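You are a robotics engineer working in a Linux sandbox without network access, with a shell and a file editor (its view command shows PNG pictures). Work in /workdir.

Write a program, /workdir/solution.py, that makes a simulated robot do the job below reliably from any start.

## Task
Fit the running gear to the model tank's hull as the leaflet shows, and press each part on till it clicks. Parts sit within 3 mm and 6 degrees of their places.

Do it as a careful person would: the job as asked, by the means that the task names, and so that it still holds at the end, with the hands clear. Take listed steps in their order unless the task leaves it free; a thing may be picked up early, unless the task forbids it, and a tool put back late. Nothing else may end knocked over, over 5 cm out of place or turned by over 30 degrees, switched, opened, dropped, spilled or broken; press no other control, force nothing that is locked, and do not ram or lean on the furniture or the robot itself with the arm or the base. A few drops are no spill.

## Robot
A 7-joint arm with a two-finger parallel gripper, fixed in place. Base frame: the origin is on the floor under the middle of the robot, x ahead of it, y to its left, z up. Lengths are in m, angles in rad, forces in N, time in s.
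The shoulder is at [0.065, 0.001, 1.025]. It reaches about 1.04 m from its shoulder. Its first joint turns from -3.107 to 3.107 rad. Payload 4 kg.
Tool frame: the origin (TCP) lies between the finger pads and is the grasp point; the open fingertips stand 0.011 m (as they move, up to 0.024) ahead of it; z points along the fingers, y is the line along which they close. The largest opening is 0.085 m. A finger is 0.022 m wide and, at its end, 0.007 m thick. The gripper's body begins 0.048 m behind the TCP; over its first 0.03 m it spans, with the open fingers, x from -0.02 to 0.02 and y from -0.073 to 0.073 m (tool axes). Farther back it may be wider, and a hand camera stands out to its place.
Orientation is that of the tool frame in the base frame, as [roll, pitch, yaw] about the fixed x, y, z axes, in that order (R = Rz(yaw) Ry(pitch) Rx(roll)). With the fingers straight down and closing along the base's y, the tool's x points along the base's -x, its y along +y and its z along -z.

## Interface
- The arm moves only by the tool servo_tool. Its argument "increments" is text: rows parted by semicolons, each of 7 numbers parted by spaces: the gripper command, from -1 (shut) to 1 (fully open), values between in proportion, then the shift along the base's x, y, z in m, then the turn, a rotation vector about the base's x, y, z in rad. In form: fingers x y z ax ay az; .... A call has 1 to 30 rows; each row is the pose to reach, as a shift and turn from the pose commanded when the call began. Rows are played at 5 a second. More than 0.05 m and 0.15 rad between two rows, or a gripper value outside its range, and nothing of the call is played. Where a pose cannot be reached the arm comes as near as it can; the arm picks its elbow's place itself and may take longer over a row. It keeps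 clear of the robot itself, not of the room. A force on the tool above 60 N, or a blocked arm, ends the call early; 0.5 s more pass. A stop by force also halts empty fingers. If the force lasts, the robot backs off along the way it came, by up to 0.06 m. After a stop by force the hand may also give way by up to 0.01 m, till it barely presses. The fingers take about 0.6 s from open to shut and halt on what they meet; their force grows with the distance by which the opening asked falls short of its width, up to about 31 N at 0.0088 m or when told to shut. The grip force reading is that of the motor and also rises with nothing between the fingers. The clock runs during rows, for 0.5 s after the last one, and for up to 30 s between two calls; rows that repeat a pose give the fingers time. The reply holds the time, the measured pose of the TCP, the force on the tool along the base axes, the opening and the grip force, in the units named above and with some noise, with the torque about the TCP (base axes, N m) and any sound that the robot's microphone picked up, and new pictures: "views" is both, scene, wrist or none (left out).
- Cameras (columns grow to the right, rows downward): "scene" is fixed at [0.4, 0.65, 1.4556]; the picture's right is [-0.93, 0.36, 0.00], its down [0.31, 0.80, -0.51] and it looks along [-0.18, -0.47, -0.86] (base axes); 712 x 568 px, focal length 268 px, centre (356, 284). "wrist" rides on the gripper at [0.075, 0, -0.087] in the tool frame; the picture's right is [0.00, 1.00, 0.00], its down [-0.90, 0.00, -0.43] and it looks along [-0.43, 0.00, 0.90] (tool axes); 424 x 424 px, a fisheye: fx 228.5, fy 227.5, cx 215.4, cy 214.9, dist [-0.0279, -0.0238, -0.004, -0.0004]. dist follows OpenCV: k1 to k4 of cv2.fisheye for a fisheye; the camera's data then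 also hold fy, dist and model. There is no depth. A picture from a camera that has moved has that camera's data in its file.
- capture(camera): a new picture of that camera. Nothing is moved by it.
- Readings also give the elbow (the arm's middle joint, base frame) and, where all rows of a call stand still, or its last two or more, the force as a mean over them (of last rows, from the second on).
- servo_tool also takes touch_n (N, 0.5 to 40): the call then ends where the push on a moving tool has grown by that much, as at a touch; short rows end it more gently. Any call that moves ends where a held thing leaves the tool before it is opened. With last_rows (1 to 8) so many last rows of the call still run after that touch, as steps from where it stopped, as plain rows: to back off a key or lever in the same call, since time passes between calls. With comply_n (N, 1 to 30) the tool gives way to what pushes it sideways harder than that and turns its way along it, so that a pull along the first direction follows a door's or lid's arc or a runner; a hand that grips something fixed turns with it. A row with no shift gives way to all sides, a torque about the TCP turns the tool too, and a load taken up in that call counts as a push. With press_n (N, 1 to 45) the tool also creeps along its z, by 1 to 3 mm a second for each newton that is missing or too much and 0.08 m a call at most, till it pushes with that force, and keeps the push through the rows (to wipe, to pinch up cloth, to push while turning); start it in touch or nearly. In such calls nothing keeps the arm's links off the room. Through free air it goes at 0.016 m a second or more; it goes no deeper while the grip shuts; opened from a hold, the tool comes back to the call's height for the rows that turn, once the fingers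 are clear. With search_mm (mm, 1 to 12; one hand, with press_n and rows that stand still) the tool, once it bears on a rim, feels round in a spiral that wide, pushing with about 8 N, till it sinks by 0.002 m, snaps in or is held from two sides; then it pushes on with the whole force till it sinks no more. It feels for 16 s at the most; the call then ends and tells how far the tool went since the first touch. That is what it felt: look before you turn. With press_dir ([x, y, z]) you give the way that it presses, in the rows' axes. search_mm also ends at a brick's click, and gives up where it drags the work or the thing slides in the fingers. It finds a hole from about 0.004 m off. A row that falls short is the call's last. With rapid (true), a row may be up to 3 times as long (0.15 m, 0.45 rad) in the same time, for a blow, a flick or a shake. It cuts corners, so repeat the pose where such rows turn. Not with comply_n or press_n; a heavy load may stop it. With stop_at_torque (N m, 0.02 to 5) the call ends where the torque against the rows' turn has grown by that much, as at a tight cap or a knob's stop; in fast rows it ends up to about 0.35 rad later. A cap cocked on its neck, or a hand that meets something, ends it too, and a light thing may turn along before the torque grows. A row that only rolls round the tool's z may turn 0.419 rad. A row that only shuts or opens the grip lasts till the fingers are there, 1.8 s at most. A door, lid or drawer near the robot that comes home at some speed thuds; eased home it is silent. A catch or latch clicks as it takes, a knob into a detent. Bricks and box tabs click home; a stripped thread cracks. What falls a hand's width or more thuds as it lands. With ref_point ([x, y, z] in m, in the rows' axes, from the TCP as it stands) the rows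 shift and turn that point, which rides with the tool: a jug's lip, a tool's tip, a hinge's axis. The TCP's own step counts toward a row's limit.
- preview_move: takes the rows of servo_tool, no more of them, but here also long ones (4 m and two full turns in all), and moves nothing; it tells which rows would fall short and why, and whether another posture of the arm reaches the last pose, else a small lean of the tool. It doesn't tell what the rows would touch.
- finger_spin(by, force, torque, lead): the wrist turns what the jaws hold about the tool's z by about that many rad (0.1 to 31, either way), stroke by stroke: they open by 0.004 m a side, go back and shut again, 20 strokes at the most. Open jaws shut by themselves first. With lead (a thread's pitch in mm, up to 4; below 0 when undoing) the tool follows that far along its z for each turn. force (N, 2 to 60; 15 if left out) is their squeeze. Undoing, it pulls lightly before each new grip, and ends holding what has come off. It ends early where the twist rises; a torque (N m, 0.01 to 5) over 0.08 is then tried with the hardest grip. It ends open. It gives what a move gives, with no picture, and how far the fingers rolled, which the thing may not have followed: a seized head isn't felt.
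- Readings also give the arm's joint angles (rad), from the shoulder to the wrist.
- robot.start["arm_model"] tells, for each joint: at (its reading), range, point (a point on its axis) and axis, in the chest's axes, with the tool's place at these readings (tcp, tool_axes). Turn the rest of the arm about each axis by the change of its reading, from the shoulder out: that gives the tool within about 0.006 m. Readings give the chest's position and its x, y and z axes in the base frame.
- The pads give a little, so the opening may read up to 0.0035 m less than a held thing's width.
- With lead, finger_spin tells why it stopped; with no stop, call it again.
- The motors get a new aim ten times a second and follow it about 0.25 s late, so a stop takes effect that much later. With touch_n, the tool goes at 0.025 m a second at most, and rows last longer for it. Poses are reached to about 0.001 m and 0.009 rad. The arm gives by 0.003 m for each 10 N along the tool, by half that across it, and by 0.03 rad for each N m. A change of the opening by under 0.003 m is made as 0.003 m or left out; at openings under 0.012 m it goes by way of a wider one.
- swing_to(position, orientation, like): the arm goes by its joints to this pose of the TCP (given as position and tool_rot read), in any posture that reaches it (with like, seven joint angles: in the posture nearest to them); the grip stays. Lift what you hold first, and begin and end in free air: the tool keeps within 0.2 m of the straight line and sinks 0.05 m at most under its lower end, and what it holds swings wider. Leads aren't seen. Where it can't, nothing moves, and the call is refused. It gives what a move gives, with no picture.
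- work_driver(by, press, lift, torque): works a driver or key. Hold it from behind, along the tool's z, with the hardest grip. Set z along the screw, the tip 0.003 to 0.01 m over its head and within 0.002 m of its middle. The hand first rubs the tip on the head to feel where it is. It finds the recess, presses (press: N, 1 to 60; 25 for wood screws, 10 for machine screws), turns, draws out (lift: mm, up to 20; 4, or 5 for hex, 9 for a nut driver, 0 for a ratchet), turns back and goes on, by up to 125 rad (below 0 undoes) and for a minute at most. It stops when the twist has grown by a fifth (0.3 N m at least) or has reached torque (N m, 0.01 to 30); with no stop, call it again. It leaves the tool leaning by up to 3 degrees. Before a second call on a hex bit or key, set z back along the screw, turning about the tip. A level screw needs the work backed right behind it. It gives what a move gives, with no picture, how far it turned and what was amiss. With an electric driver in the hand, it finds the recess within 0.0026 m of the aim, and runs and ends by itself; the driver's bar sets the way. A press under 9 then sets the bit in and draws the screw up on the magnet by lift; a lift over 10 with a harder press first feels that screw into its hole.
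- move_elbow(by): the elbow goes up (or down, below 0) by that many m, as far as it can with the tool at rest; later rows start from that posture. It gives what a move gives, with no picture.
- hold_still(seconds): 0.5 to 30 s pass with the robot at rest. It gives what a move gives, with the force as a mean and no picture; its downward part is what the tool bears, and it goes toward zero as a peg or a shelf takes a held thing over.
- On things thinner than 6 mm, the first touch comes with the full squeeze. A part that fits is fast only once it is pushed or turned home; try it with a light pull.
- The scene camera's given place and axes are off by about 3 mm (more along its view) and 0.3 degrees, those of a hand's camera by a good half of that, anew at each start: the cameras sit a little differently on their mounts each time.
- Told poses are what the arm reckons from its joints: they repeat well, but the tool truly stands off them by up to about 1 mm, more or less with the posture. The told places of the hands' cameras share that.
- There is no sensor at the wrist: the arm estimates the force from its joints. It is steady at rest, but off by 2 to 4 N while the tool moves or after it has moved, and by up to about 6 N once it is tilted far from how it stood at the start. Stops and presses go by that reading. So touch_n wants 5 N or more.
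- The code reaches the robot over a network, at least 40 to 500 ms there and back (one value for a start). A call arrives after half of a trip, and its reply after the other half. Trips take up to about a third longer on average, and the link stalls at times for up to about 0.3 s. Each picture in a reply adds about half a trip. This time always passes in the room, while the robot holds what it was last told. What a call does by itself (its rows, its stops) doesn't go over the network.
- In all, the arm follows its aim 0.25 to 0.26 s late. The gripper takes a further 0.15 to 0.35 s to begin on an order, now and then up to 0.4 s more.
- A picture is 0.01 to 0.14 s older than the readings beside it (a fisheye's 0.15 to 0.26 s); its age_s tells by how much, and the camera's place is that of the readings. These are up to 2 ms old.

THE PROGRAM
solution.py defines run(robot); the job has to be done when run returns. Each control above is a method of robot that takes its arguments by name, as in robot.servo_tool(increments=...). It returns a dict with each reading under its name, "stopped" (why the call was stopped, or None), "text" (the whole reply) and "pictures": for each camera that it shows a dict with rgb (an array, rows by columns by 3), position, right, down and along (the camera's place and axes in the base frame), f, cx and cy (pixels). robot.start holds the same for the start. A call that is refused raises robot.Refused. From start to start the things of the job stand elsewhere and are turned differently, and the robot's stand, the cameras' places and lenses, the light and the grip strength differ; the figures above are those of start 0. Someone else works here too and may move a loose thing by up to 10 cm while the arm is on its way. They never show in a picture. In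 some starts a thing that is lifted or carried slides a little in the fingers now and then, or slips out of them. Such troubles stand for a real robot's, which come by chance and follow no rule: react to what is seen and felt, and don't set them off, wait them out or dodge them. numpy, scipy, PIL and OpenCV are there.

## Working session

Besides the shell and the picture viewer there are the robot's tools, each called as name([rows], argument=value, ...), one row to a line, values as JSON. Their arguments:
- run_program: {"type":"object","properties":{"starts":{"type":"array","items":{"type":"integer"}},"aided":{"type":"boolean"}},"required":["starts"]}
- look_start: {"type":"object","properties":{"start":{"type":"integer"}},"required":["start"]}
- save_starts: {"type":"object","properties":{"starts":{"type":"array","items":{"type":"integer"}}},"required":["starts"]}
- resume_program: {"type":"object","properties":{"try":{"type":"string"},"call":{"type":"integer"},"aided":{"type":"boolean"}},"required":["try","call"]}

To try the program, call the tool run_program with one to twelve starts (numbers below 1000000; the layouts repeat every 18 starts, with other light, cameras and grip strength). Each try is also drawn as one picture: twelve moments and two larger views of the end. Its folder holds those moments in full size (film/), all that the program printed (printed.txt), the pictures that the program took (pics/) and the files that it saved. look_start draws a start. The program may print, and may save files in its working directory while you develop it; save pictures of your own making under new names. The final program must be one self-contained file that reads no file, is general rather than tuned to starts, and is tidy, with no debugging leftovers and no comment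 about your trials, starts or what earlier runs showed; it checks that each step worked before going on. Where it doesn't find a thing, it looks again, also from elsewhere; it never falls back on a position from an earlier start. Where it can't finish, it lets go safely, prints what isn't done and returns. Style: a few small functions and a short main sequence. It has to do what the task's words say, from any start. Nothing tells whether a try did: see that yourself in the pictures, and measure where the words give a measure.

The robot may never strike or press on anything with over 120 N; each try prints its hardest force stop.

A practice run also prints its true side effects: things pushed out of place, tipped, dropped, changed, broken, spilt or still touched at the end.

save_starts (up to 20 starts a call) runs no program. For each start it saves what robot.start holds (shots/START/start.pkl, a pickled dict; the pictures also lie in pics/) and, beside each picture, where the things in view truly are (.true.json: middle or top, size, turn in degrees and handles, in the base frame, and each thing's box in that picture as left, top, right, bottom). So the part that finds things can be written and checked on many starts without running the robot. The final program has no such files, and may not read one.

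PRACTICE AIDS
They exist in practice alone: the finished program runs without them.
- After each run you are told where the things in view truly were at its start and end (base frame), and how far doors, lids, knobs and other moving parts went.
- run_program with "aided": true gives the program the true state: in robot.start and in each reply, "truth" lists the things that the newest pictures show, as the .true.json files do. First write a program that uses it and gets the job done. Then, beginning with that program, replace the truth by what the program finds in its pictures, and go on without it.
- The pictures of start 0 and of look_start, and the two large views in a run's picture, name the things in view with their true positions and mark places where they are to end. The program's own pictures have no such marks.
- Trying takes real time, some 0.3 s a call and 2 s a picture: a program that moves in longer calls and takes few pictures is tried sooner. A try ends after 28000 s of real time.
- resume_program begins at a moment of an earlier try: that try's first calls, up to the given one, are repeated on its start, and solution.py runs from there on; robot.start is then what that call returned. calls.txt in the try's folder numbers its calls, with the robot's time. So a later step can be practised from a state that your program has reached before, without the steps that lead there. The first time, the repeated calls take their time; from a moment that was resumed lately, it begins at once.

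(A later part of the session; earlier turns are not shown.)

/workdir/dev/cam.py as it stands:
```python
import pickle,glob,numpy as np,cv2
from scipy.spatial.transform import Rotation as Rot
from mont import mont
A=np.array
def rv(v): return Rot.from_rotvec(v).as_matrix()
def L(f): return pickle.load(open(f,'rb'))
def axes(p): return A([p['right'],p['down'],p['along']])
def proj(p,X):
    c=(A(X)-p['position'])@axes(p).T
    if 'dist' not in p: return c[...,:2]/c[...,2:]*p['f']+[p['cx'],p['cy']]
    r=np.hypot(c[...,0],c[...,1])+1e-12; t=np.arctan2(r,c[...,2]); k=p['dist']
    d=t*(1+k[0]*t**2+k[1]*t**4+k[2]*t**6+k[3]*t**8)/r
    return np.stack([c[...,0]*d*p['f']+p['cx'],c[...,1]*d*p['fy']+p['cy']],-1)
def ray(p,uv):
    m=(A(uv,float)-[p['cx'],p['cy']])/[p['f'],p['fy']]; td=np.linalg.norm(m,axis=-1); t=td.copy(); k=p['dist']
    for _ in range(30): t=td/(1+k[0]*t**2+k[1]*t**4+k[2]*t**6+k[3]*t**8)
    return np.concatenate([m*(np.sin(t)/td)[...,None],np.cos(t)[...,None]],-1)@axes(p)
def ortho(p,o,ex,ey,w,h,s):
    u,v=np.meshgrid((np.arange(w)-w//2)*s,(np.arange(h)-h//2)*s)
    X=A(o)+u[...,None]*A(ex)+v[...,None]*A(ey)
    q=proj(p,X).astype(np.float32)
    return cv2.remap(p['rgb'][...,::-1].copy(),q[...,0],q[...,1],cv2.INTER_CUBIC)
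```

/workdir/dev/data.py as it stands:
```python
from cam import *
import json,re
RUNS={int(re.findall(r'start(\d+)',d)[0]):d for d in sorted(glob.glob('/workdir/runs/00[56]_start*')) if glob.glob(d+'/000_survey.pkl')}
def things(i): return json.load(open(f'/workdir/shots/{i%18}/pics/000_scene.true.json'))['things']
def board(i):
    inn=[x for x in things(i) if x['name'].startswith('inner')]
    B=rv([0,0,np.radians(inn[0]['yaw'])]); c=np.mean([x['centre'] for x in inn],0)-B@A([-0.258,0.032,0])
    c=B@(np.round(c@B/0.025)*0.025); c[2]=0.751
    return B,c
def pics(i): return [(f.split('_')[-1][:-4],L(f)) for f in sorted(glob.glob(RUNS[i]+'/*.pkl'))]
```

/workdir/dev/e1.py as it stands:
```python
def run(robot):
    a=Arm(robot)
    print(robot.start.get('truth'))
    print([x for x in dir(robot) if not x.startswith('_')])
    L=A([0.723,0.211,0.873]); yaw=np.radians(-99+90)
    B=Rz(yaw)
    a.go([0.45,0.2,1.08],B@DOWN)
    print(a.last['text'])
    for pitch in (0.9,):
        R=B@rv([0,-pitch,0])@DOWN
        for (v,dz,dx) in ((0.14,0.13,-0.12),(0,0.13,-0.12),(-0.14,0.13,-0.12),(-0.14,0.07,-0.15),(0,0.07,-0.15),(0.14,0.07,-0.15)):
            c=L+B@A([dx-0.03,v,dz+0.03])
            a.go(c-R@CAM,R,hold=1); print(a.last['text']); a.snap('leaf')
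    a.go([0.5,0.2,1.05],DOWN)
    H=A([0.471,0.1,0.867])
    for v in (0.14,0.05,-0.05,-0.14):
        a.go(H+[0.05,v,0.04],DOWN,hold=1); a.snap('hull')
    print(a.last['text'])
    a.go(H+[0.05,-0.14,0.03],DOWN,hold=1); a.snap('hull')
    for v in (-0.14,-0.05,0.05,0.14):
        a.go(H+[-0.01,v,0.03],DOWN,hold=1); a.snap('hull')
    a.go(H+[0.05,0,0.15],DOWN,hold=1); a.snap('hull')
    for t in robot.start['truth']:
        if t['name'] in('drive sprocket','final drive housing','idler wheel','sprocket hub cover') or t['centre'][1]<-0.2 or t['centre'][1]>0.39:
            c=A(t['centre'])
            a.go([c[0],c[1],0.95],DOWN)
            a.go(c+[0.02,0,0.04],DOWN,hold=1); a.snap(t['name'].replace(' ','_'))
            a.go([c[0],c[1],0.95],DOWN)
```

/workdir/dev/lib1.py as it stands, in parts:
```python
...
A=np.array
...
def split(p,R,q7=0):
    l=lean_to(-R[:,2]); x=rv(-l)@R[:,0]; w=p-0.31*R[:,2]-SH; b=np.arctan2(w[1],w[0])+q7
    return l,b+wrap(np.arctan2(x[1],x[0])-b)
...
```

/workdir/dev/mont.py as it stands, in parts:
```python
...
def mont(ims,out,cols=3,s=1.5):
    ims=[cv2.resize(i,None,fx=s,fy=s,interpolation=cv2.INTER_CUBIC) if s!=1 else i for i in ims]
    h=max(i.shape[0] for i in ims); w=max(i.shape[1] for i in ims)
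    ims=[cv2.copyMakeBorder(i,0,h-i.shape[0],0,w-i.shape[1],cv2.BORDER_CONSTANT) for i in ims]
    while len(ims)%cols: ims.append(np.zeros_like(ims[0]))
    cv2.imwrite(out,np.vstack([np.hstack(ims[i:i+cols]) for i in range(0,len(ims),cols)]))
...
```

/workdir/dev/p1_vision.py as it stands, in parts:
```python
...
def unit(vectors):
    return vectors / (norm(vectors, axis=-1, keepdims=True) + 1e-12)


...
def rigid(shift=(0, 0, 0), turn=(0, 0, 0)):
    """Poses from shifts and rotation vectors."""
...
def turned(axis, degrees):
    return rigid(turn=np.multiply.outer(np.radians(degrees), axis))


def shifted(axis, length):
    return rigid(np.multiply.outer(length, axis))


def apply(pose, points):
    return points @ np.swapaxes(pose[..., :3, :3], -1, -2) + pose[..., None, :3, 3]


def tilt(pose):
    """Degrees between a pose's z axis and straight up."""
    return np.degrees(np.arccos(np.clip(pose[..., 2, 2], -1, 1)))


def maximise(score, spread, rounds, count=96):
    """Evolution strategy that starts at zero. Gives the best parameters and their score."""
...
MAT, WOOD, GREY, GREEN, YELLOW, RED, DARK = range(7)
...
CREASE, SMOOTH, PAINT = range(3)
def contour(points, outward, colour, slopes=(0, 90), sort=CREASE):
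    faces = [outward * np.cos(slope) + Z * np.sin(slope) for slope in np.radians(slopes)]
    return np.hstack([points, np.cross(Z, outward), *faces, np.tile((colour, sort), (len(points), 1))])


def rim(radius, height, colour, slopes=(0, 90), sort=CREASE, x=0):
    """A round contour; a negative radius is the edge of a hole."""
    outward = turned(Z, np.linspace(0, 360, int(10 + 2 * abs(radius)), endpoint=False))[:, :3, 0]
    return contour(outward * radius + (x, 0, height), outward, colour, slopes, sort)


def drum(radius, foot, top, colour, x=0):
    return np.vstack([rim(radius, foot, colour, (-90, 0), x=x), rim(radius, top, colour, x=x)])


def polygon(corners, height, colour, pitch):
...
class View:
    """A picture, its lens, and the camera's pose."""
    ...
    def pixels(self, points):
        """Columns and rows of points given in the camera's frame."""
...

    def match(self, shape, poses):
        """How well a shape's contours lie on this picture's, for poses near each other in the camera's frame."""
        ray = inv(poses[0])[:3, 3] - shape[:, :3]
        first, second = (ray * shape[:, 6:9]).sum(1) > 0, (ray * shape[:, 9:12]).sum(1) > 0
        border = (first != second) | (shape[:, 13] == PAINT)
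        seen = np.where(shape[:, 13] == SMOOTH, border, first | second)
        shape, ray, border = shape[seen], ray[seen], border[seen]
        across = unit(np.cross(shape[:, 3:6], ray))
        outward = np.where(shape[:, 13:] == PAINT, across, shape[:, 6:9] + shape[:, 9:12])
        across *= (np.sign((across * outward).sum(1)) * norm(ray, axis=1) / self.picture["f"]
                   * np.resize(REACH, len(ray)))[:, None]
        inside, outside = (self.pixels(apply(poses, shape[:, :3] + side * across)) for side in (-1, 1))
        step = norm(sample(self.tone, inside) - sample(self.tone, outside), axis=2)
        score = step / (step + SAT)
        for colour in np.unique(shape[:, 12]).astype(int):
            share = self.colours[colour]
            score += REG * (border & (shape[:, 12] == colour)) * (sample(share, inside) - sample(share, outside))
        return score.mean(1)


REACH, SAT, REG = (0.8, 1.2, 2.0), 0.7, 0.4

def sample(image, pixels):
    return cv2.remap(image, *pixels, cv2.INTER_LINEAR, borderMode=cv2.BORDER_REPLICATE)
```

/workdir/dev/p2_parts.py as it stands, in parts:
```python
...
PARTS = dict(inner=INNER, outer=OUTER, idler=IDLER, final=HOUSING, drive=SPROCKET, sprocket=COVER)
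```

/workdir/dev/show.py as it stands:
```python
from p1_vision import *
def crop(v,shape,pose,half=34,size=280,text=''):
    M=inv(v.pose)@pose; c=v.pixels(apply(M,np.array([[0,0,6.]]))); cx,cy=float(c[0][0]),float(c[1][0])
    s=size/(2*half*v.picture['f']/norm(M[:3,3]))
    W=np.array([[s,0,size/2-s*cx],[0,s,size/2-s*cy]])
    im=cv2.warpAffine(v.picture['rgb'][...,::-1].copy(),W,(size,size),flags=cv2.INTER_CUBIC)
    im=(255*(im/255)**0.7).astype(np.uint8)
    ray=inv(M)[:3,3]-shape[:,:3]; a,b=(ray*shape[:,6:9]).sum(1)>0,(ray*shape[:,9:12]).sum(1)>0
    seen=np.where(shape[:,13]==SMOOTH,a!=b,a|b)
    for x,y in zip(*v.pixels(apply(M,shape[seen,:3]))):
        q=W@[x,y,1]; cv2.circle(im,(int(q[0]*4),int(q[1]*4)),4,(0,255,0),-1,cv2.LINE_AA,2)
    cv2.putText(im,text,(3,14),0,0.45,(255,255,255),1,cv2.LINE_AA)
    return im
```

View /workdir/v/a.png

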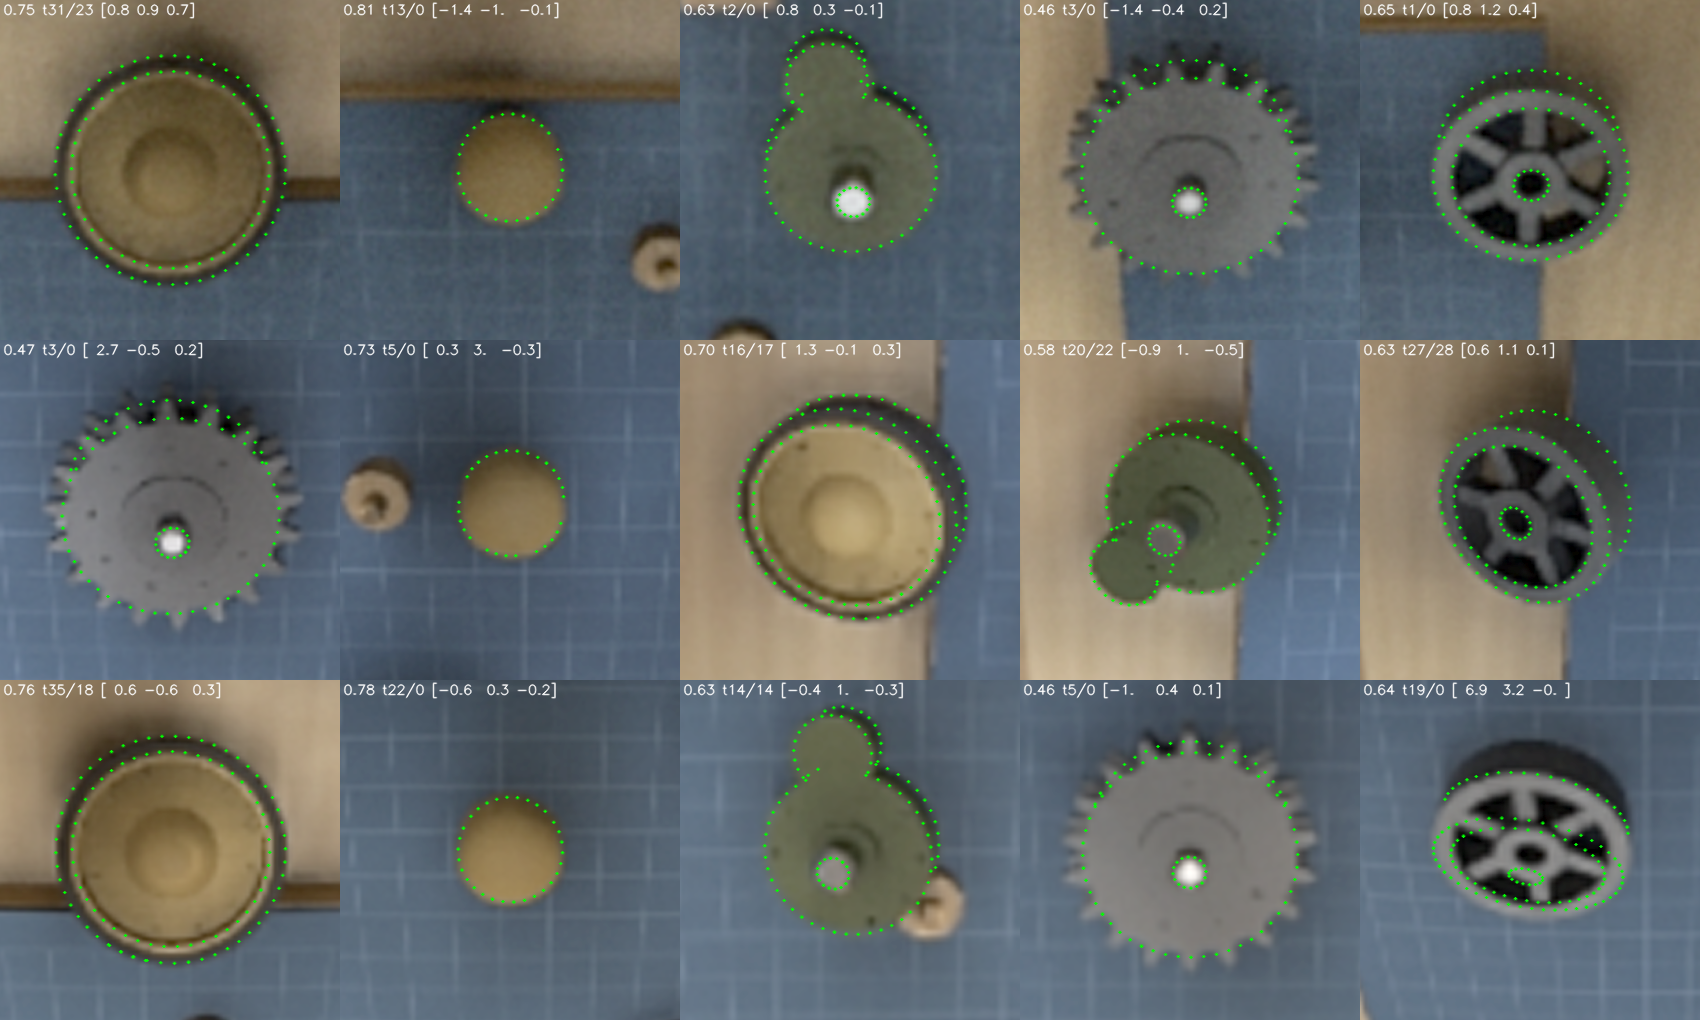

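```bash
cd /workdir && cat > /tmp/g.py <<'E'
import sys;sys.path.insert(0,'dev')
from data import *
from p2_parts import *
import time
cal=L('dev/cal_true.pkl'); out={}
g=np.array([(x,y,0.) for x in range(-320,321,10) for y in np.arange(-128.5,130,3.1)]+[(x,y,0.) for y in range(-130,131,10) for x in np.arange(-318.5,320,3.1)])
for i in RUNS:
    T,m,wh,_=cal[i]; V=[View(p,wh) for t,p in pics(i) if t=='survey']; D=[]
    t=time.time()
    for v in V:
        b=v.tone.mean(2); hp=np.clip(b-cv2.GaussianBlur(b,(0,0),1.5),-.1,.1)*cv2.erode((v.colours[MAT]>.6).astype(np.float32),np.ones((7,7)))
        q=apply(inv(v.pose@m)@T,g); u=v.pixels(q[None]); ok=(sample(hp,u)[0]!=0)&(np.hypot(u[0][0]-215,u[1][0]-215)<205)&(norm(q,axis=1)<340)
        if ok.sum()>50: D.append((v,hp,g[ok]))
    def sc(x):
        b=T@rigid(x[:,:3],x[:,3:4]*Z); mm=inv(m@rigid(x[:,4:7],x[:,7:]))
        return sum(sample(hp,v.pixels(apply(mm@inv(v.pose)@b,p))).sum(1) for v,hp,p in D)/sum(len(d[2]) for d in D)
    x,s=maximise(sc,A([1,1,1,.002,1,1,1,.002,.002,.002]),40)
    mm=m@rigid(x[4:7],x[7:]); b=T@rigid(x[:3],x[3]*Z)
    print(i,x[:3].round(2),np.degrees(x[3]).round(2),x[4:7].round(2),np.degrees(x[7:]).round(2),'tot',mm[:3,3].round(1),round(s,4),round(time.time()-t,1))
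    if i in(3,13):
      for v,hp,p in D:
        y,s=maximise(lambda y:sample(hp,v.pixels(apply(inv(v.pose@mm)@b@rigid(y),p))).mean(1),A([.6,.6,.6]),15)
        print('    ',y.round(2),round(s,4))
    out[i]=(b,mm,wh,T)
pickle.dump(out,open('dev/cal_grid.pkl','wb'))
E
python /tmp/g.py
```

```text
11 [-0.37 -0.28 -0.1 ] 0.02 [ 1.63 -0.03  0.96] [ 0.04 -0.27 -0.15] tot [ 3.   0.5 -0.2] 0.0171 3.1
14 [ 1.11 -0.44  0.96] -0.02 [ 0.64 -0.26 -0.13] [-0.12  0.01  0.04] tot [3.1 1.7 2.1] 0.016 3.1
7 [ 0.29  1.   -1.52] 0.05 [ 2.36 -1.58  1.37] [-0.17 -0.36 -0.21] tot [ 1.2 -0.9  0.5] 0.0218 2.9
1 [0.57 0.86 0.04] -0.03 [1.24 0.32 1.17] [ 0.25 -0.16 -0.  ] tot [-0.9  1.7 -0.9] 0.0215 2.8
10 [0.74 0.09 0.45] 0.0 [1.14 0.14 0.43] [ 0.09 -0.15 -0.06] tot [1.2 0.9 1.1] 0.0183 2.7
12 [ 0.11 -0.16 -0.75] 0.05 [ 1.17 -0.77  1.48] [-0.06 -0.16 -0.11] tot [ 2.2  0.  -3.8] 0.0122 3.0
13 [-0.47  0.29  0.43] -0.02 [ 1.09 -0.08 -0.18] [ 0.11 -0.14 -0.21] tot [ 2.1  2.  -1.4] 0.0193 2.8
     [0.19 0.5  0.36] 0.0201
     [ 0.27 -0.25 -0.31] 0.0212
     [-0.06 -0.12 -0.29] 0.02
     [-0.12 -0.04 -0.1 ] 0.0213
     [-0.79  0.09 -0.27] 0.022
     [-0.25 -0.86 -0.79] 0.0192
     [0.49 0.09 0.31] 0.0194
     [ 0.5   0.1  -0.02] 0.0232
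     [ 0.19 -0.2  -0.03] 0.0205
     [ 0.04  0.03 -0.1 ] 0.0199
     [-0.15  0.04 -0.  ] 0.0209
     [-0.83  0.31 -0.31] 0.0184
15 [ 0.48  0.72 -1.14] -0.07 [ 0.79 -0.89  1.9 ] [ 0.04 -0.07 -0.06] tot [ 1.6 -0.  -0.7] 0.0141 3.1
16 [-0.52 -0.29 -1.07] -0.01 [ 1.31 -0.09  2.59] [ 0.07 -0.19 -0.17] tot [ 1.1 -0.4 -1.5] 0.017 2.8
2 [ 1.93 -0.42  0.44] -0.04 [-0.83  0.42  1.65] [0.09 0.38 0.14] tot [-0.4  1.1  1.3] 0.0156 3.2
3 [ 1.55  0.02 -1.18] -0.07 [ 1.33 -0.34  1.46] [-0.03 -0.17  0.02] tot [ 1.3 -0.2 -1.7] 0.0163 3.0
     [0.01 0.04 0.41] 0.0166
     [-0.23 -0.04 -0.11] 0.0173
     [-0.43  0.17  0.12] 0.0161
     [0.07 0.26 0.14] 0.0161
     [ 0.25 -0.19 -0.62] 0.0177
     [ 0.03 -0.45 -0.05] 0.0156
     [-0.9   0.06  0.58] 0.0138
     [-0.04  0.05  0.02] 0.0189
     [0.23 0.05 0.1 ] 0.0164
     [0.15 0.19 0.34] 0.0172
     [ 0.03 -0.08  0.44] 0.0175
     [-0.07 -0.05 -0.53] 0.0169
4 [-0.08  0.02 -0.18] -0.01 [1.45 0.31 0.98] [ 0.2  -0.23 -0.11] tot [ 0.5  0.4 -0.3] 0.0226 3.3
5 [ 0.63  0.44 -0.06] 0.07 [ 0.97 -0.36  0.56] [ 0.02 -0.11 -0.13] tot [ 1.3  0.8 -1.7] 0.0193 2.9
9 [ 1.01 -0.62  0.56] -0.01 [-0.45 -0.17  0.42] [-0.07  0.2   0.13] tot [-0.6  0.9  0.6] 0.0176 3.2
```

```bash
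cd /workdir && cat > /tmp/b.py <<'E'
import sys;sys.path.insert(0,'dev')
from data import *
from p2_parts import *
import time
MAT_EDGE=polygon([(-330,-140),(330,-140),(330,140),(-330,140)],0,MAT,40)
def mat_contrast(views, boards):
    step = MAT_EDGE[:, 6:9] * np.resize((3, 10, 25), len(MAT_EDGE))[:, None]
    total = 0
    for view in views:
        blue = view.tone[..., 2] - view.tone[..., 0]
        inside, outside = (sample(blue, view.pixels(apply(inv(view.pose) @ boards, MAT_EDGE[:, :3] + side * step))) for side in (-1, 1))
        total += np.clip(inside - outside, -0.5, 0.5).mean(1)
    return total / len(views)
def spot(views):
    places = np.mgrid[-800:801:25, -800:801:25, 750:751].reshape(3, -1).T
    places=places[abs(norm(places[:,:2],axis=1)-550)<250]
    boards = rigid(places) @ turned(Z, np.arange(0, 180, 6))[:, None]
    scores = np.array([mat_contrast(views, row) for row in boards])
    b=boards.reshape(-1,4,4)[scores.argmax()]
    x,s=maximise(lambda x:mat_contrast(views,b@rigid(x[:,:3],x[:,3:]*Z)),A([12,12,8,.04]),20)
    far=norm(places[:,:2]-b[:2,3],axis=1)>350
    return b@rigid(x[:3],x[3]*Z),s,scores[:,far].max()
for i in range(18):
    s=L(f'shots/{i}/start.pkl'); t=time.time()
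    b,sc,o=spot([View(s['pictures']['scene'])]); B,c=board(i); T=rigid(c*1000); T[:3,:3]=B; e=inv(T)@b
    print(i,e[:3,3].round(1),np.degrees(np.arctan(e[1,0]/e[0,0])).round(2),sc.round(2),o.round(2),round(time.time()-t,1))
E
python /tmp/b.py
```

```text
0 [ 6.3 -0.7 -2.2] -0.06 0.45 0.14 0.6
1 [1.2 5.  2. ] 0.07 0.43 0.15 0.5
2 [-15.8  16.  -24. ] 0.79 0.33 0.13 0.5
3 [ 2.5 -0.8 -7. ] 0.31 0.44 0.14 0.5
4 [ 2.3  3.9 -0.1] 0.06 0.46 0.12 0.6
5 [  9.8   1.3 -10.5] -0.19 0.44 0.12 0.6
6 [ 0.4 10.3 -5.5] -1.07 0.35 0.13 0.6
7 [-0.5  3.   0.5] 0.15 0.44 0.15 0.5
8 [ 3.4  4.3 -2.2] 0.32 0.39 0.11 0.4
9 [2.1 3.4 1. ] -0.46 0.33 0.13 0.3
10 [-0.3  6.4 -0.4] -0.02 0.45 0.12 0.5
11 [-3.5  3.2 -7.2] -0.27 0.37 0.16 0.5
12 [-1.2  6.   6.5] 0.86 0.41 0.12 0.4
13 [ 0.9 -2.4 -5.9] 0.15 0.45 0.15 0.5
14 [ 5.2 -1.1 -8.6] -0.48 0.42 0.15 0.4
15 [-6.2 -1.1 -3.4] -0.11 0.48 0.13 0.5
16 [-1.1 -1.9 -1.3] -0.34 0.35 0.15 0.5
17 [-0.  -0.4 -4.7] -0.47 0.44 0.12 0.5
```

```bash
cd /workdir && cat > /tmp/m.py <<'E'
import sys;sys.path.insert(0,'dev')
from data import *
from p2_parts import *
import time
cal=L('dev/cal_grid.pkl'); ims=[]
CELLS=np.moveaxis(np.mgrid[-480:481:2,-200:301:2,8:9],0,-1)[:,:,0].astype(float)
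for i in (11,14,13,12):
    T,m,wh,_=cal[i]; V=[View(p,wh) for t,p in pics(i) if t=='survey']; V=V[:5]+V[7:]
    tot=0;ws=1e-9
    for v in V:
        v.pose=inv(T)@v.pose@m
        q=apply(inv(v.pose),CELLS); u=v.pixels(q); d=norm(q,axis=2)
        w=(np.hypot(u[0]-215,u[1]-215)<205)&(u[1]<240)
        w=w*(240/d)**16
        tot=tot+w*A([sample(c,u) for c in v.colours]); ws=ws+w
    M=tot/ws
    pal=A([(120,60,20),(110,140,160),(255,255,255),(0,255,0),(0,255,255),(0,0,255)])
    im=np.einsum('cxy,ck->yxk',M[:6],pal)*(1-M[6].T[...,None])
    ims.append(im[::-1].astype(np.uint8))
mont(ims,'v/a.png',2,1.8)
E
python /tmp/m.py
```

```text
(no output)
```

View /workdir/v/a.png

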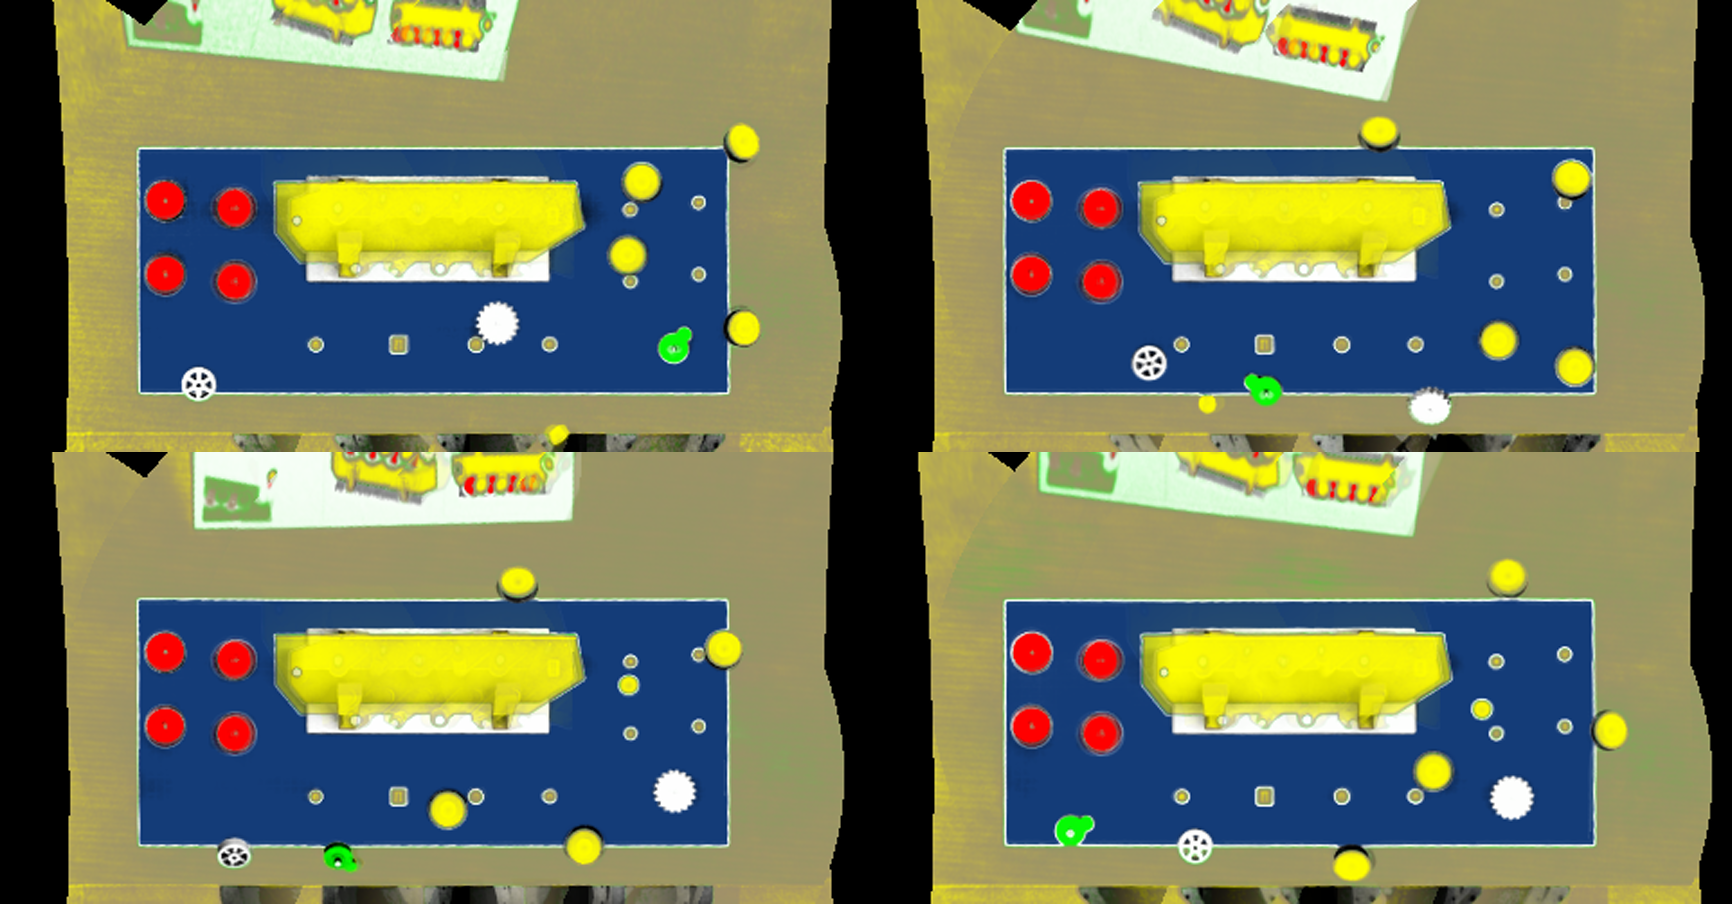

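```bash
cd /workdir && python - <<'E'
s=open('dev/p1_vision.py').read()
a=s.index('    def match(self'); b=s.index('REACH, SAT, REG =')
s=s[:a]+'''    def match(self, shape, poses, reach=1):
        """How well a shape's contours lie on this picture's, for each of its poses in the camera's frame."""
        poses, shape = np.float32(poses), np.float32(shape)
        points, tangent, first, second, (colour, sort) = *np.hsplit(shape[:, :12], 4), shape[:, 12:].T
        ray = inv(poses)[:, None, :3, 3] - points
        length = np.sqrt(dot(ray, ray))
        facing = dot(ray, first) / length, dot(ray, second) / length
        border = (facing[0] * facing[1] < 0) | (sort == PAINT)
        weight = np.where(sort == SMOOTH, border, np.clip(5 * np.maximum(*facing), 0, 1))
        across = np.cross(tangent, ray)
        outward = np.where(sort == PAINT, 1, np.sign(dot(across, first + second)))
        span = np.resize(np.float32(REACH) * reach / self.picture["f"], len(shape))
        across *= (outward * length * span / np.sqrt(dot(across, across)))[..., None]
        inside, outside = (self.pixels(apply(poses, points + side * across)) for side in (-1, 1))
        step = sample(self.tone, inside) - sample(self.tone, outside)
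        score = 1 - SAT / (np.sqrt(dot(step, step)) + SAT)
        for each in np.unique(colour).astype(int):
            share = self.colours[each]
            score += REG * (border & (colour == each)) * (sample(share, inside) - sample(share, outside))
        return dot(score, weight) / (weight.sum(1) + 1e-6)


def dot(first, second):
    return np.einsum("...i,...i", first, second)


'''+s[b:]
open('dev/p1_vision.py','w').write(s)
E
cat > dev/sets.py <<'E'
from data import *
from p2_parts import *
cal=L('/workdir/dev/cal_grid.pkl')
def cases(i):
    T,m,wh,_=cal[i]; P=pics(i); V=[]
    for t,p in P:
        v=View(p,wh); v.pose=inv(T)@v.pose@m; v.tag=t; V.append(v)
    for tr in things(i):
        t=tr['name'].split()[0]
        if t not in PARTS or (i,t)==(5,'idler'): continue
        c=apply(inv(_),A([tr['centre']])*1000)[0]; yaw=tr['yaw']-np.degrees(np.arctan2(T[1,0],T[0,0]))
        W=[]
        for v in V:
            q=apply(inv(v.pose),c[None]); u=np.ravel(v.pixels(q)); cam=v.pose[:3,3]
            hid=any(abs(p[0])<185 and -5<p[1]<100 and p[2]<110 for p in np.linspace(c,cam,20)[2:])
            if np.hypot(*(u-215))<185 and (u[1]<220 or (abs(u[0]-215)<40 and u[1]<300)) and norm(q)<330 and not hid: W.append(v)
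        yield t,rigid(c)@turned(Z,yaw),tr['tilt'],W
E
cat > /tmp/d.py <<'E'
import sys;sys.path.insert(0,'dev')
from sets import *
import time
C={}
for i in (1,3,4,10,12,16):
    for t,S,tl,W in cases(i):
        if tl==0 and len(W)>=2 and len(C.setdefault(t,[]))<10: C[t].append((S,W[-4:]))
def hous(r,w,lr,lx,lw,pr,ph):
    s=np.vstack([drum(r,0,w,GREEN),drum(lr,0,lw,GREEN,x=-lx)]); s=s[(norm(s[:,:2],axis=1)>r-.1)&(norm(s[:,:2]+(lx,0),axis=1)>lr-.1)]
    return np.vstack([s,rim(pr,ph,GREY,(90,90),PAINT)])
F=dict(inner=(lambda r,w,a,b,h,hz:np.vstack([drum(r,0,w,DARK),rim(a,b,RED,(90,90),PAINT),rim(h,hz,DARK,(90,90),PAINT)]),[21.8,10,18.7,10,3.3,11]),
 outer=(lambda r,w,a,b,h,hz:np.vstack([drum(r,0,w,DARK),rim(a,b,YELLOW,(90,90),PAINT),rim(h,hz,YELLOW,(90,90),PAINT)]),[21.8,10,18.7,10,9,10]),
 idler=(lambda r,w,a,h,hz:np.vstack([drum(r,0,w,GREY),rim(-a,w,GREY),rim(-h,hz,GREY)]),[18.5,10,15,3.3,12]),
 final=(hous,[16.5,9,7.5,20,9,3.5,20]),
 drive=(lambda r,w,pr,ph,a,b:np.vstack([drum(r,0,w,GREY),rim(pr,ph,GREY,(90,90),PAINT),rim(a,b,GREY)]),[19.5,11,3,20,10.5,13]),
 sprocket=(lambda r,w,a,b,c,d:np.vstack([rim(r,0,YELLOW,(-90,0)),rim(r,w,YELLOW,(0,30),SMOOTH),rim(a,b,YELLOW,(30,65),SMOOTH),rim(c,d,YELLOW,(65,90),SMOOTH)]),[10,7,8,10,4,11.6]))
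for t,(f,d) in F.items():
    d=A(d,float); t0=time.time()
    for it in range(2):
        Ps=[];xs=[];sh=f(*d)
        for S,W in C[t]:
            S=S@rigid([5.5*(t=='final'),0,-PARTS[t].height/2]); S[2,3]=min((0,7,-11),key=lambda z:abs(z-S[2,3]))
            g=lambda x:S@rigid(x[...,:3]*(1,1,0),x[...,2:]*Z)
            x,s=maximise(lambda x:sum(v.match(sh,inv(v.pose)@g(x)) for v in W),A([1,1,.05]),8,48); Ps.append(g(x)); xs.append(x)
        sc=lambda d:np.mean([v.match(f(*d),(inv(v.pose)@P)[None])[0] for P,(S,W) in zip(Ps,C[t]) for v in W])
        for k in range(len(d)):
            o=np.arange(-1.5,1.6,.25); ss=[sc(d+np.eye(len(d))[k]*e) for e in o]; d[k]+=o[np.argmax(ndimage.gaussian_filter1d(ss,1))]
    print(t,d,sc(d).round(3),np.abs(xs).max(0).round(2),round(time.time()-t0))
E
python /tmp/d.py
```

```text
inner [21.8  11.75 19.95 10.75  3.05 13.75] 0.702 [1.07 0.87 0.07] 4
outer [21.8  12.   18.7   9.75  9.    9.  ] 0.619 [1.19 0.53 0.13] 4
idler [18.5  11.   14.5   2.3  12.25] 0.619 [0.48 0.71 0.07] 1
final [16.    9.    7.25 19.75  9.    3.75 20.  ] 0.689 [0.95 0.64 0.22] 3
drive [21.25 12.5   2.25 19.75  7.5  13.  ] 0.41 [0.32 0.98 0.09] 3
sprocket [9.   8.25 8.   9.75 1.   8.6 ] 0.724 [0.62 1.2  0.15] 2
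```

```bash
cd /workdir && cat > /tmp/s.py <<'E'
import sys;sys.path.insert(0,'dev')
from data import *
print([t['size'] for t in things(6) if t['name'].startswith('inner')][:1])
ims=[]
for tag in('side','under','pre','held'):
  for f in sorted(glob.glob(f'runs/006_start6/*_{tag}.pkl'))[::2 if tag=='held' else 1]:
    p=L(f); X=p['tcp']+p['R'][:,2]*(0.018+0.03*(tag=='pre'))
    d=X-p['position']; ex=A(p['right']); ey=np.cross(d,ex); ey/=np.linalg.norm(ey)
    im=ortho(p,X,ex,ey,280,280,0.00025); ims.append((255*(im/255)**0.6).astype(np.uint8))
mont(ims,'v/a.png',6,1)
E
python /tmp/s.py
```

```text
[[0.044, 0.043, 0.011]]
```

View /workdir/v/a.png

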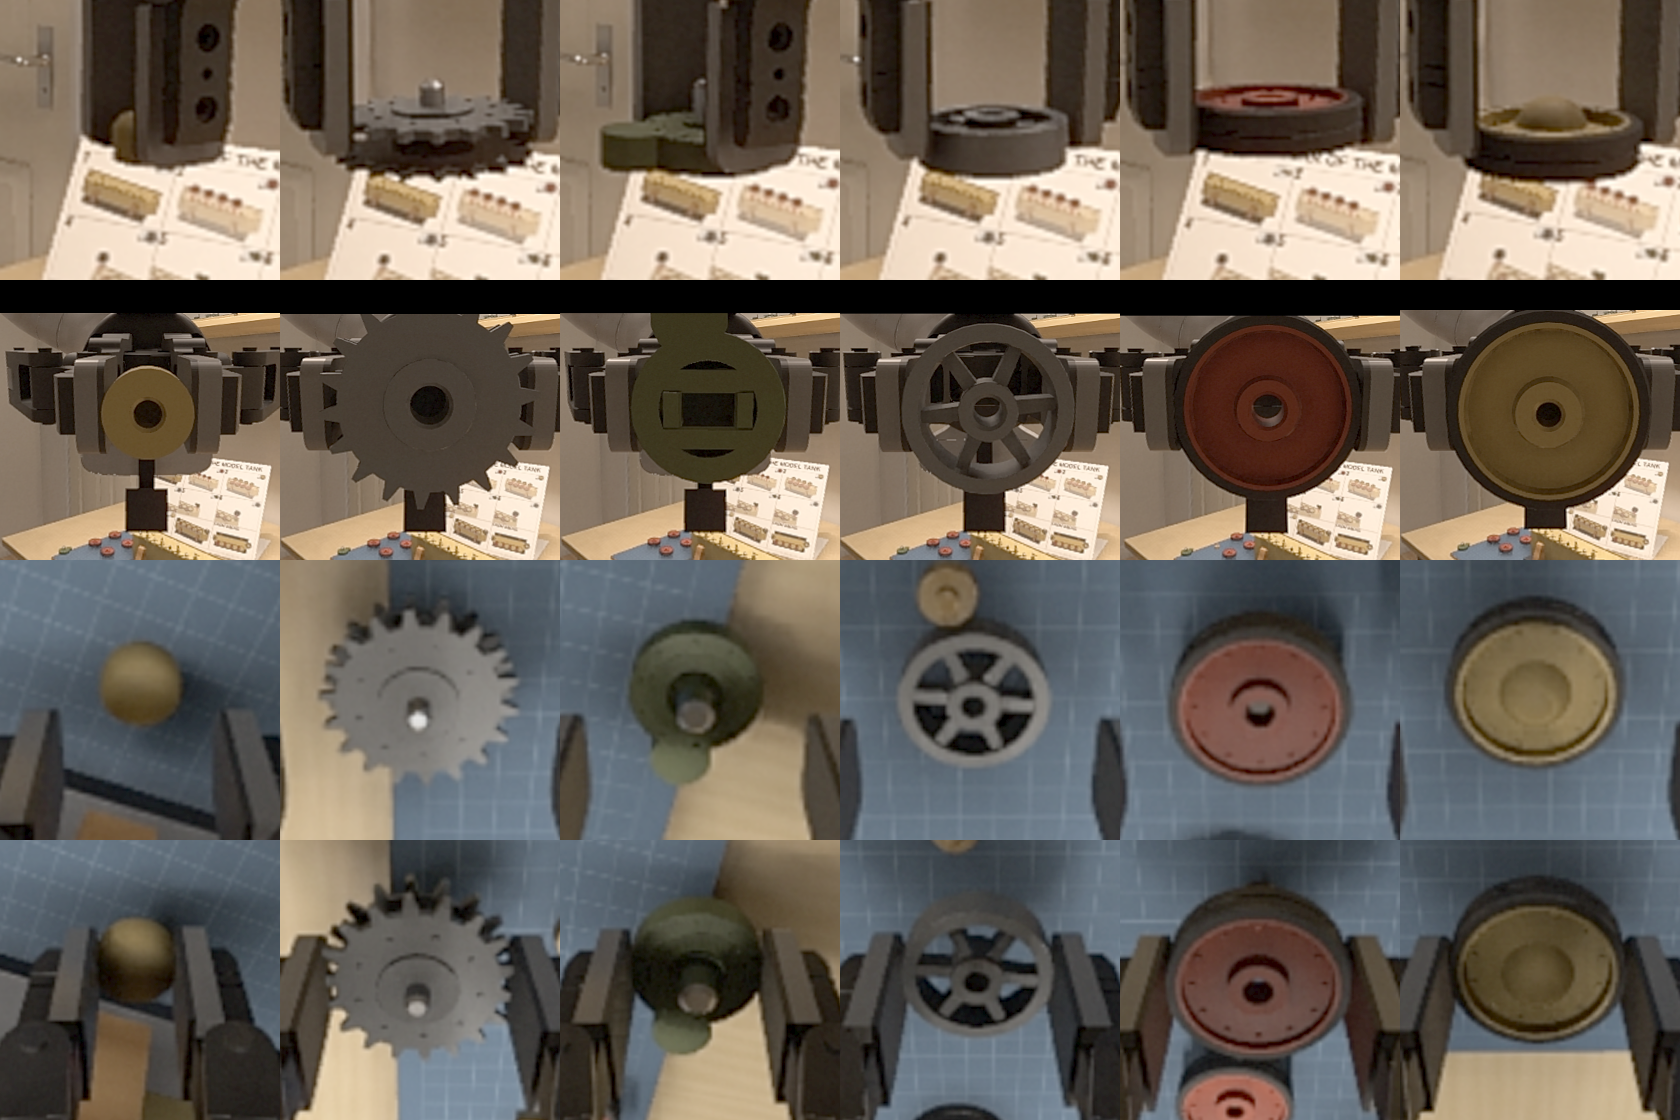

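```bash
cd /workdir && cat > dev/p2_parts.py <<'E'
from p1_vision import *
def paint(radius, height, colour):
    return rim(radius, height, colour, (90, 90), PAINT)


def teeth(height):
    tooth = np.array([(18.9, -1.9, 0), (22.8, 0, 0), (18.9, 1.9, 0)])
    return polygon(apply(turned(Z, np.arange(0, 360, 20)), tooth).reshape(-1, 3)[:, :2], height, GREY, 2)


def polygon(corners, height, colour, count):
    starts = np.insert(np.array(corners, float), 2, height, axis=1)
    sides = np.roll(starts, -1, axis=0) - starts
    points = starts[:, None] + sides[:, None] * (np.arange(count)[:, None] + 0.5) / count
    return contour(points.reshape(-1, 3), np.repeat(unit(np.cross(sides, Z)), count, axis=0), colour)


def lobed_drum():
    body, lobe = drum(16.2, 0, 9, GREEN), drum(7.3, 0, 9, GREEN, x=-20)
    return np.vstack([body[body[:, 0] > -15], lobe[lobe[:, 0] < -15]])


Part = namedtuple("Part", "name radius wall height colour shape")
TYRE = drum(21.8, 0, 11.2, DARK)
INNER = Part("inner road wheel", 21.8, 11, 11, RED, np.vstack([TYRE, paint(19.6, 11, RED), paint(3.1, 11, DARK)]))
OUTER = Part("outer road wheel", 21.8, 11, 16, YELLOW, np.vstack([TYRE, paint(19.2, 11, YELLOW)]))
IDLER = Part("idler wheel", 18.5, 11, 12, GREY, np.vstack([drum(18.5, 0, 11, GREY), rim(-14.7, 11, GREY), rim(-2.5, 12, GREY)]))
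HOUSING = Part("final drive housing", 16.5, 9, 20, GREEN, np.vstack([lobed_drum(), paint(3.7, 20, GREY)]))
SPROCKET = Part("drive sprocket", 22.5, 11, 20, GREY, np.vstack([teeth(11), paint(2.5, 20, GREY), rim(10.5, 12.5, GREY)]))
COVER = Part("sprocket hub cover", 10, 7, 12, YELLOW, np.vstack([rim(10, 0, YELLOW, (-90, 0)), rim(10, 6, YELLOW, (0, 30), SMOOTH), rim(8, 9.6, YELLOW, (30, 65), SMOOTH), rim(4, 11.5, YELLOW, (65, 90), SMOOTH)]))
PARTS = dict(inner=INNER, outer=OUTER, idler=IDLER, final=HOUSING, drive=SPROCKET, sprocket=COVER)

def refine(part, views, pose, spread, reach=1, rounds=14):
    middle = shifted(Z, part.wall / 2)

    def posed(change):
        return pose @ middle @ rigid(change[..., :3], change[..., 3:]) @ inv(middle)

    def score(change):
        return np.mean([view.match(part.shape, inv(view.pose) @ posed(change), reach) for view in views], axis=0)

    best, value = maximise(score, np.array(spread), rounds)
    return value, posed(best)

def recognise(part, views, place):
    spins = np.arange(0, 360, 45) if part is HOUSING else (0, 7, 14) if part is SPROCKET else (0,)
    tips = (0,)
    seeds = [rigid((*place, z)) @ turned(Z, spin) @ shifted(Z, -part.wall / 2) for spin in spins for z in (0, 8)]
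    rough = sorted((refine(part, views, seed, (2.5, 2.5, 4, .2, .2, .2), 3, 7) for seed in seeds), key=lambda r: -r[0])
    return max((refine(part, views, pose, (1, 1, 1.5, .1, .1, .1)) for _, pose in rough[:3]), key=lambda r: r[0])
E
cat > /tmp/r.py <<'E'
import sys;sys.path.insert(0,'dev')
from sets import *
import time,itertools
from multiprocessing import Pool
cv2.setNumThreads(1)
def job(i):
    rng=np.random.default_rng(i); out=[]
    for t,S,tl,W in cases(i):
        if len(W)<3: continue
        c=S[:3,3]; W=max(itertools.combinations(W,3),key=lambda w:abs(np.linalg.det([unit(v.pose[:3,3]-c) for v in w])))
        part=PARTS[t]; t0=time.time(); a=(S@[5.5*(t=='final'),0,0,1])[:2]
        s,P=recognise(part,W,a+rng.uniform(-4,4,2)); dt=time.time()-t0
        e=(P@[-5.5*(t=='final'),0,part.height/2,1])[:3]-c
        oth=dict(idler=SPROCKET,drive=IDLER,outer=COVER).get(t); so=recognise(oth,W,a)[0] if oth else 0
        out.append((t,i,tl,s,so,*e,tilt(P)-tl,np.degrees(np.arctan2(*(inv(S)@P)[1::-1,0]))*(t=='final'),dt))
    return out
R=sum(Pool(2).map(job,RUNS),[])
np.set_printoptions(suppress=True,precision=2,linewidth=150)
for t in PARTS:
    r=A([x[1:] for x in R if x[0]==t])
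    print(t,len(r),'score',r[:,2].min().round(2),r[:,2].mean().round(2),'other',r[:,3].max().round(2),'mean',r[:,4:].mean(0),'sd',r[:,4:9].std(0))
    for x in r:
        if norm(x[4:7])>2.2 or abs(x[7])>4+6*(t=='sprocket') or abs(x[8])>3: print('    ',x)
E
OMP_NUM_THREADS=1 python /tmp/r.py
```

```text
inner 52 score 0.61 0.67 other 0.0 mean [-0.22  0.34  1.24  1.54  0.    0.32] sd [0.35 0.3  0.54 1.22 0.  ]
     [11.    0.    0.68  0.   -0.41  0.13  0.36  4.52 -0.    0.38]
     [14.    0.    0.64  0.   -0.42  0.48  2.39  0.93  0.    0.33]
     [10.    0.    0.68  0.   -0.6   0.91  1.47  5.15 -0.    0.35]
     [15.    0.    0.65  0.   -0.58  0.29  0.83  4.65 -0.    0.34]
     [ 2.    0.    0.67  0.   -0.3   0.64  1.07  5.28 -0.    0.32]
     [ 9.    0.    0.67  0.    0.04  0.27  2.48  1.98 -0.    0.32]
outer 53 score 0.62 0.69 other 0.59 mean [-0.22 -0.01  0.12  2.95  0.    0.29] sd [0.47 0.47 0.93 1.81 0.  ]
     [11.    0.    0.65  0.44 -0.72  0.15 -0.38  4.89 -0.    0.36]
     [11.   17.    0.72  0.46 -0.83  0.17  0.5   4.2   0.    0.31]
     [14.    0.    0.65  0.43  0.42 -0.75 -1.96  5.85 -0.    0.3 ]
     [ 1.    0.    0.71  0.48 -0.35  0.22 -0.19  5.93 -0.    0.27]
     [ 1.    0.    0.71  0.48 -0.91 -0.87 -1.72  6.46 -0.    0.3 ]
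     [10.    0.    0.69  0.45  0.63 -0.38 -0.61  5.3  -0.    0.31]
     [12.    0.    0.63  0.43 -0.49  0.2   2.34  2.76 -0.    0.31]
     [13.    0.    0.68  0.47  0.08  0.42  0.93  4.12 -0.    0.28]
     [13.    0.    0.7   0.48 -0.19 -0.59 -1.15  6.7  -0.    0.31]
     [16.    0.    0.65  0.51 -0.8   0.39  0.34  4.58  0.    0.27]
     [ 3.    0.    0.66  0.55 -0.09  0.4  -1.16  5.36  0.    0.27]
     [ 4.    0.    0.69  0.57 -0.85  0.39 -0.4   5.65 -0.    0.31]
     [ 4.    0.    0.7   0.43 -0.38 -0.16  0.53  4.65  0.    0.28]
     [ 5.    0.    0.7   0.45  0.84 -0.61 -1.05  5.79 -0.    0.26]
     [ 9.    0.    0.66  0.43 -0.22  0.19  0.74  5.73 -0.    0.25]
idler 13 score 0.57 0.63 other 0.59 mean [0.05 0.29 0.82 1.62 0.   0.26] sd [0.39 0.4  0.39 1.03 0.  ]
final 14 score 0.6 0.69 other 0.0 mean [  0.31   0.32  -0.16   0.22 -12.05   0.92] sd [0.55 1.07 0.74 1.09 0.66]
     [ 11.     0.     0.7    0.     0.65  -0.61  -0.69   0.85 -12.14   1.  ]
     [ 14.     0.     0.68   0.    -0.58   0.95  -0.37   0.74 -12.11   0.96]
     [  7.    25.     0.64   0.    -0.24   1.04  -0.03  -0.77 -11.17   0.93]
     [  1.     0.     0.75   0.     0.36  -1.01   0.39   0.74 -11.18   0.94]
     [ 10.     0.     0.72   0.     0.44   1.12   0.58   0.65 -11.92   0.95]
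     [ 12.     0.     0.67   0.     0.94   0.17   1.03   0.97 -12.38   0.88]
     [ 13.    22.     0.63   0.     0.59  -0.48  -1.72  -3.09 -13.12   0.99]
     [ 15.     0.     0.69   0.    -0.05   1.16   0.35   0.04 -12.2    0.95]
     [ 16.     0.     0.7    0.    -0.31   1.44   0.09   0.66 -11.69   0.85]
     [  2.     0.     0.68   0.     0.43  -0.84  -0.46   1.15 -11.93   0.89]
     [  3.     0.     0.69   0.    -0.55   1.08  -0.95   1.2  -11.45   0.85]
     [  4.     0.     0.75   0.     1.11   1.53   0.4    0.28 -12.18   0.9 ]
     [  5.    14.     0.69   0.     0.51  -1.99  -1.2   -0.7  -11.57   0.91]
     [  9.    22.     0.6    0.     1.07   0.94   0.38   0.36 -13.63   0.95]
drive 14 score 0.35 0.4 other 0.38 mean [-0.18 -0.74  1.9   3.81  0.    0.57] sd [0.39 2.2  1.34 7.39 0.  ]
     [11.    0.    0.41  0.3   0.2   0.01  3.    1.64 -0.    0.6 ]
     [14.   19.    0.37  0.32  0.07 -0.49  3.85 -3.91  0.    0.6 ]
     [ 7.   28.    0.47  0.38  0.61 -8.59 -1.5  27.25 -0.    0.57]
     [ 1.    0.    0.39  0.27 -0.39  0.    1.66  4.25  0.    0.58]
     [10.    0.    0.39  0.32 -0.6   0.41  1.85  6.29 -0.    0.57]
     [12.    0.    0.36  0.25 -0.12 -0.34  3.19  5.9  -0.    0.53]
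     [13.    0.    0.45  0.29  0.16 -0.03  2.88  2.27 -0.    0.58]
     [15.    0.    0.35  0.27 -0.94  0.13  2.47  4.82  0.    0.54]
     [16.    0.    0.39  0.32  0.13  0.08  2.33  4.64  0.    0.5 ]
     [ 2.   23.    0.37  0.36 -0.25  0.    0.04 -5.25  0.    0.61]
     [ 4.    0.    0.44  0.33 -0.71  0.07  2.69  1.08  0.    0.57]
sprocket 14 score 0.57 0.69 other 0.0 mean [-0.55 -0.69  1.57 18.13  0.    0.2 ] sd [ 1.21  0.82  1.13 24.89  0.  ]
     [ 11.    90.     0.66   0.     1.88  -2.57   2.57 -63.9    0.     0.17]
     [14.    0.    0.57  0.   -1.46 -0.93  3.93 37.39  0.    0.2 ]
     [ 7.    0.    0.77  0.   -1.17 -0.59  0.25 35.4   0.    0.21]
     [ 1.    0.    0.7   0.    1.5   0.12  1.79 19.42 -0.    0.2 ]
     [10.    0.    0.68  0.    0.49 -0.33  2.07 15.83 -0.    0.2 ]
     [12.    0.    0.67  0.   -2.53  1.11 -0.84 43.54  0.    0.2 ]
     [13.    0.    0.7   0.   -1.13 -1.4   1.06 18.75 -0.    0.21]
     [15.    0.    0.69  0.   -1.3  -0.71  1.81 30.75 -0.    0.19]
     [16.    0.    0.69  0.    0.23 -0.38  1.05 23.11 -0.    0.18]
     [ 2.    0.    0.71  0.   -0.64 -1.35  1.18 24.1  -0.    0.21]
     [ 3.    0.    0.68  0.    0.37 -0.44  2.67  3.49 -0.    0.18]
     [ 4.    0.    0.69  0.   -1.2  -1.33  2.41 31.61  0.    0.21]
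     [ 5.    0.    0.72  0.   -1.56 -0.77  0.8  16.7   0.    0.2 ]
     [ 9.    0.    0.73  0.   -1.21 -0.07  1.19 17.62  0.    0.21]
```

```bash
cd /workdir && cat > /tmp/s.py <<'E'
import sys;sys.path.insert(0,'dev')
from sets import *
from show import crop
ims=[]
for i in (11,14,7):
  for t,S,tl,W in cases(i):
    if t=='sprocket':
        for v in (W*2)[-5:]: ims.append(crop(v,COVER.shape[:0] if i==11 else COVER.shape,S@shifted(Z,-6),half=22,size=330))
mont(ims,'v/a.png',5,1)
E
python /tmp/s.py
```

```text
(no output)
```

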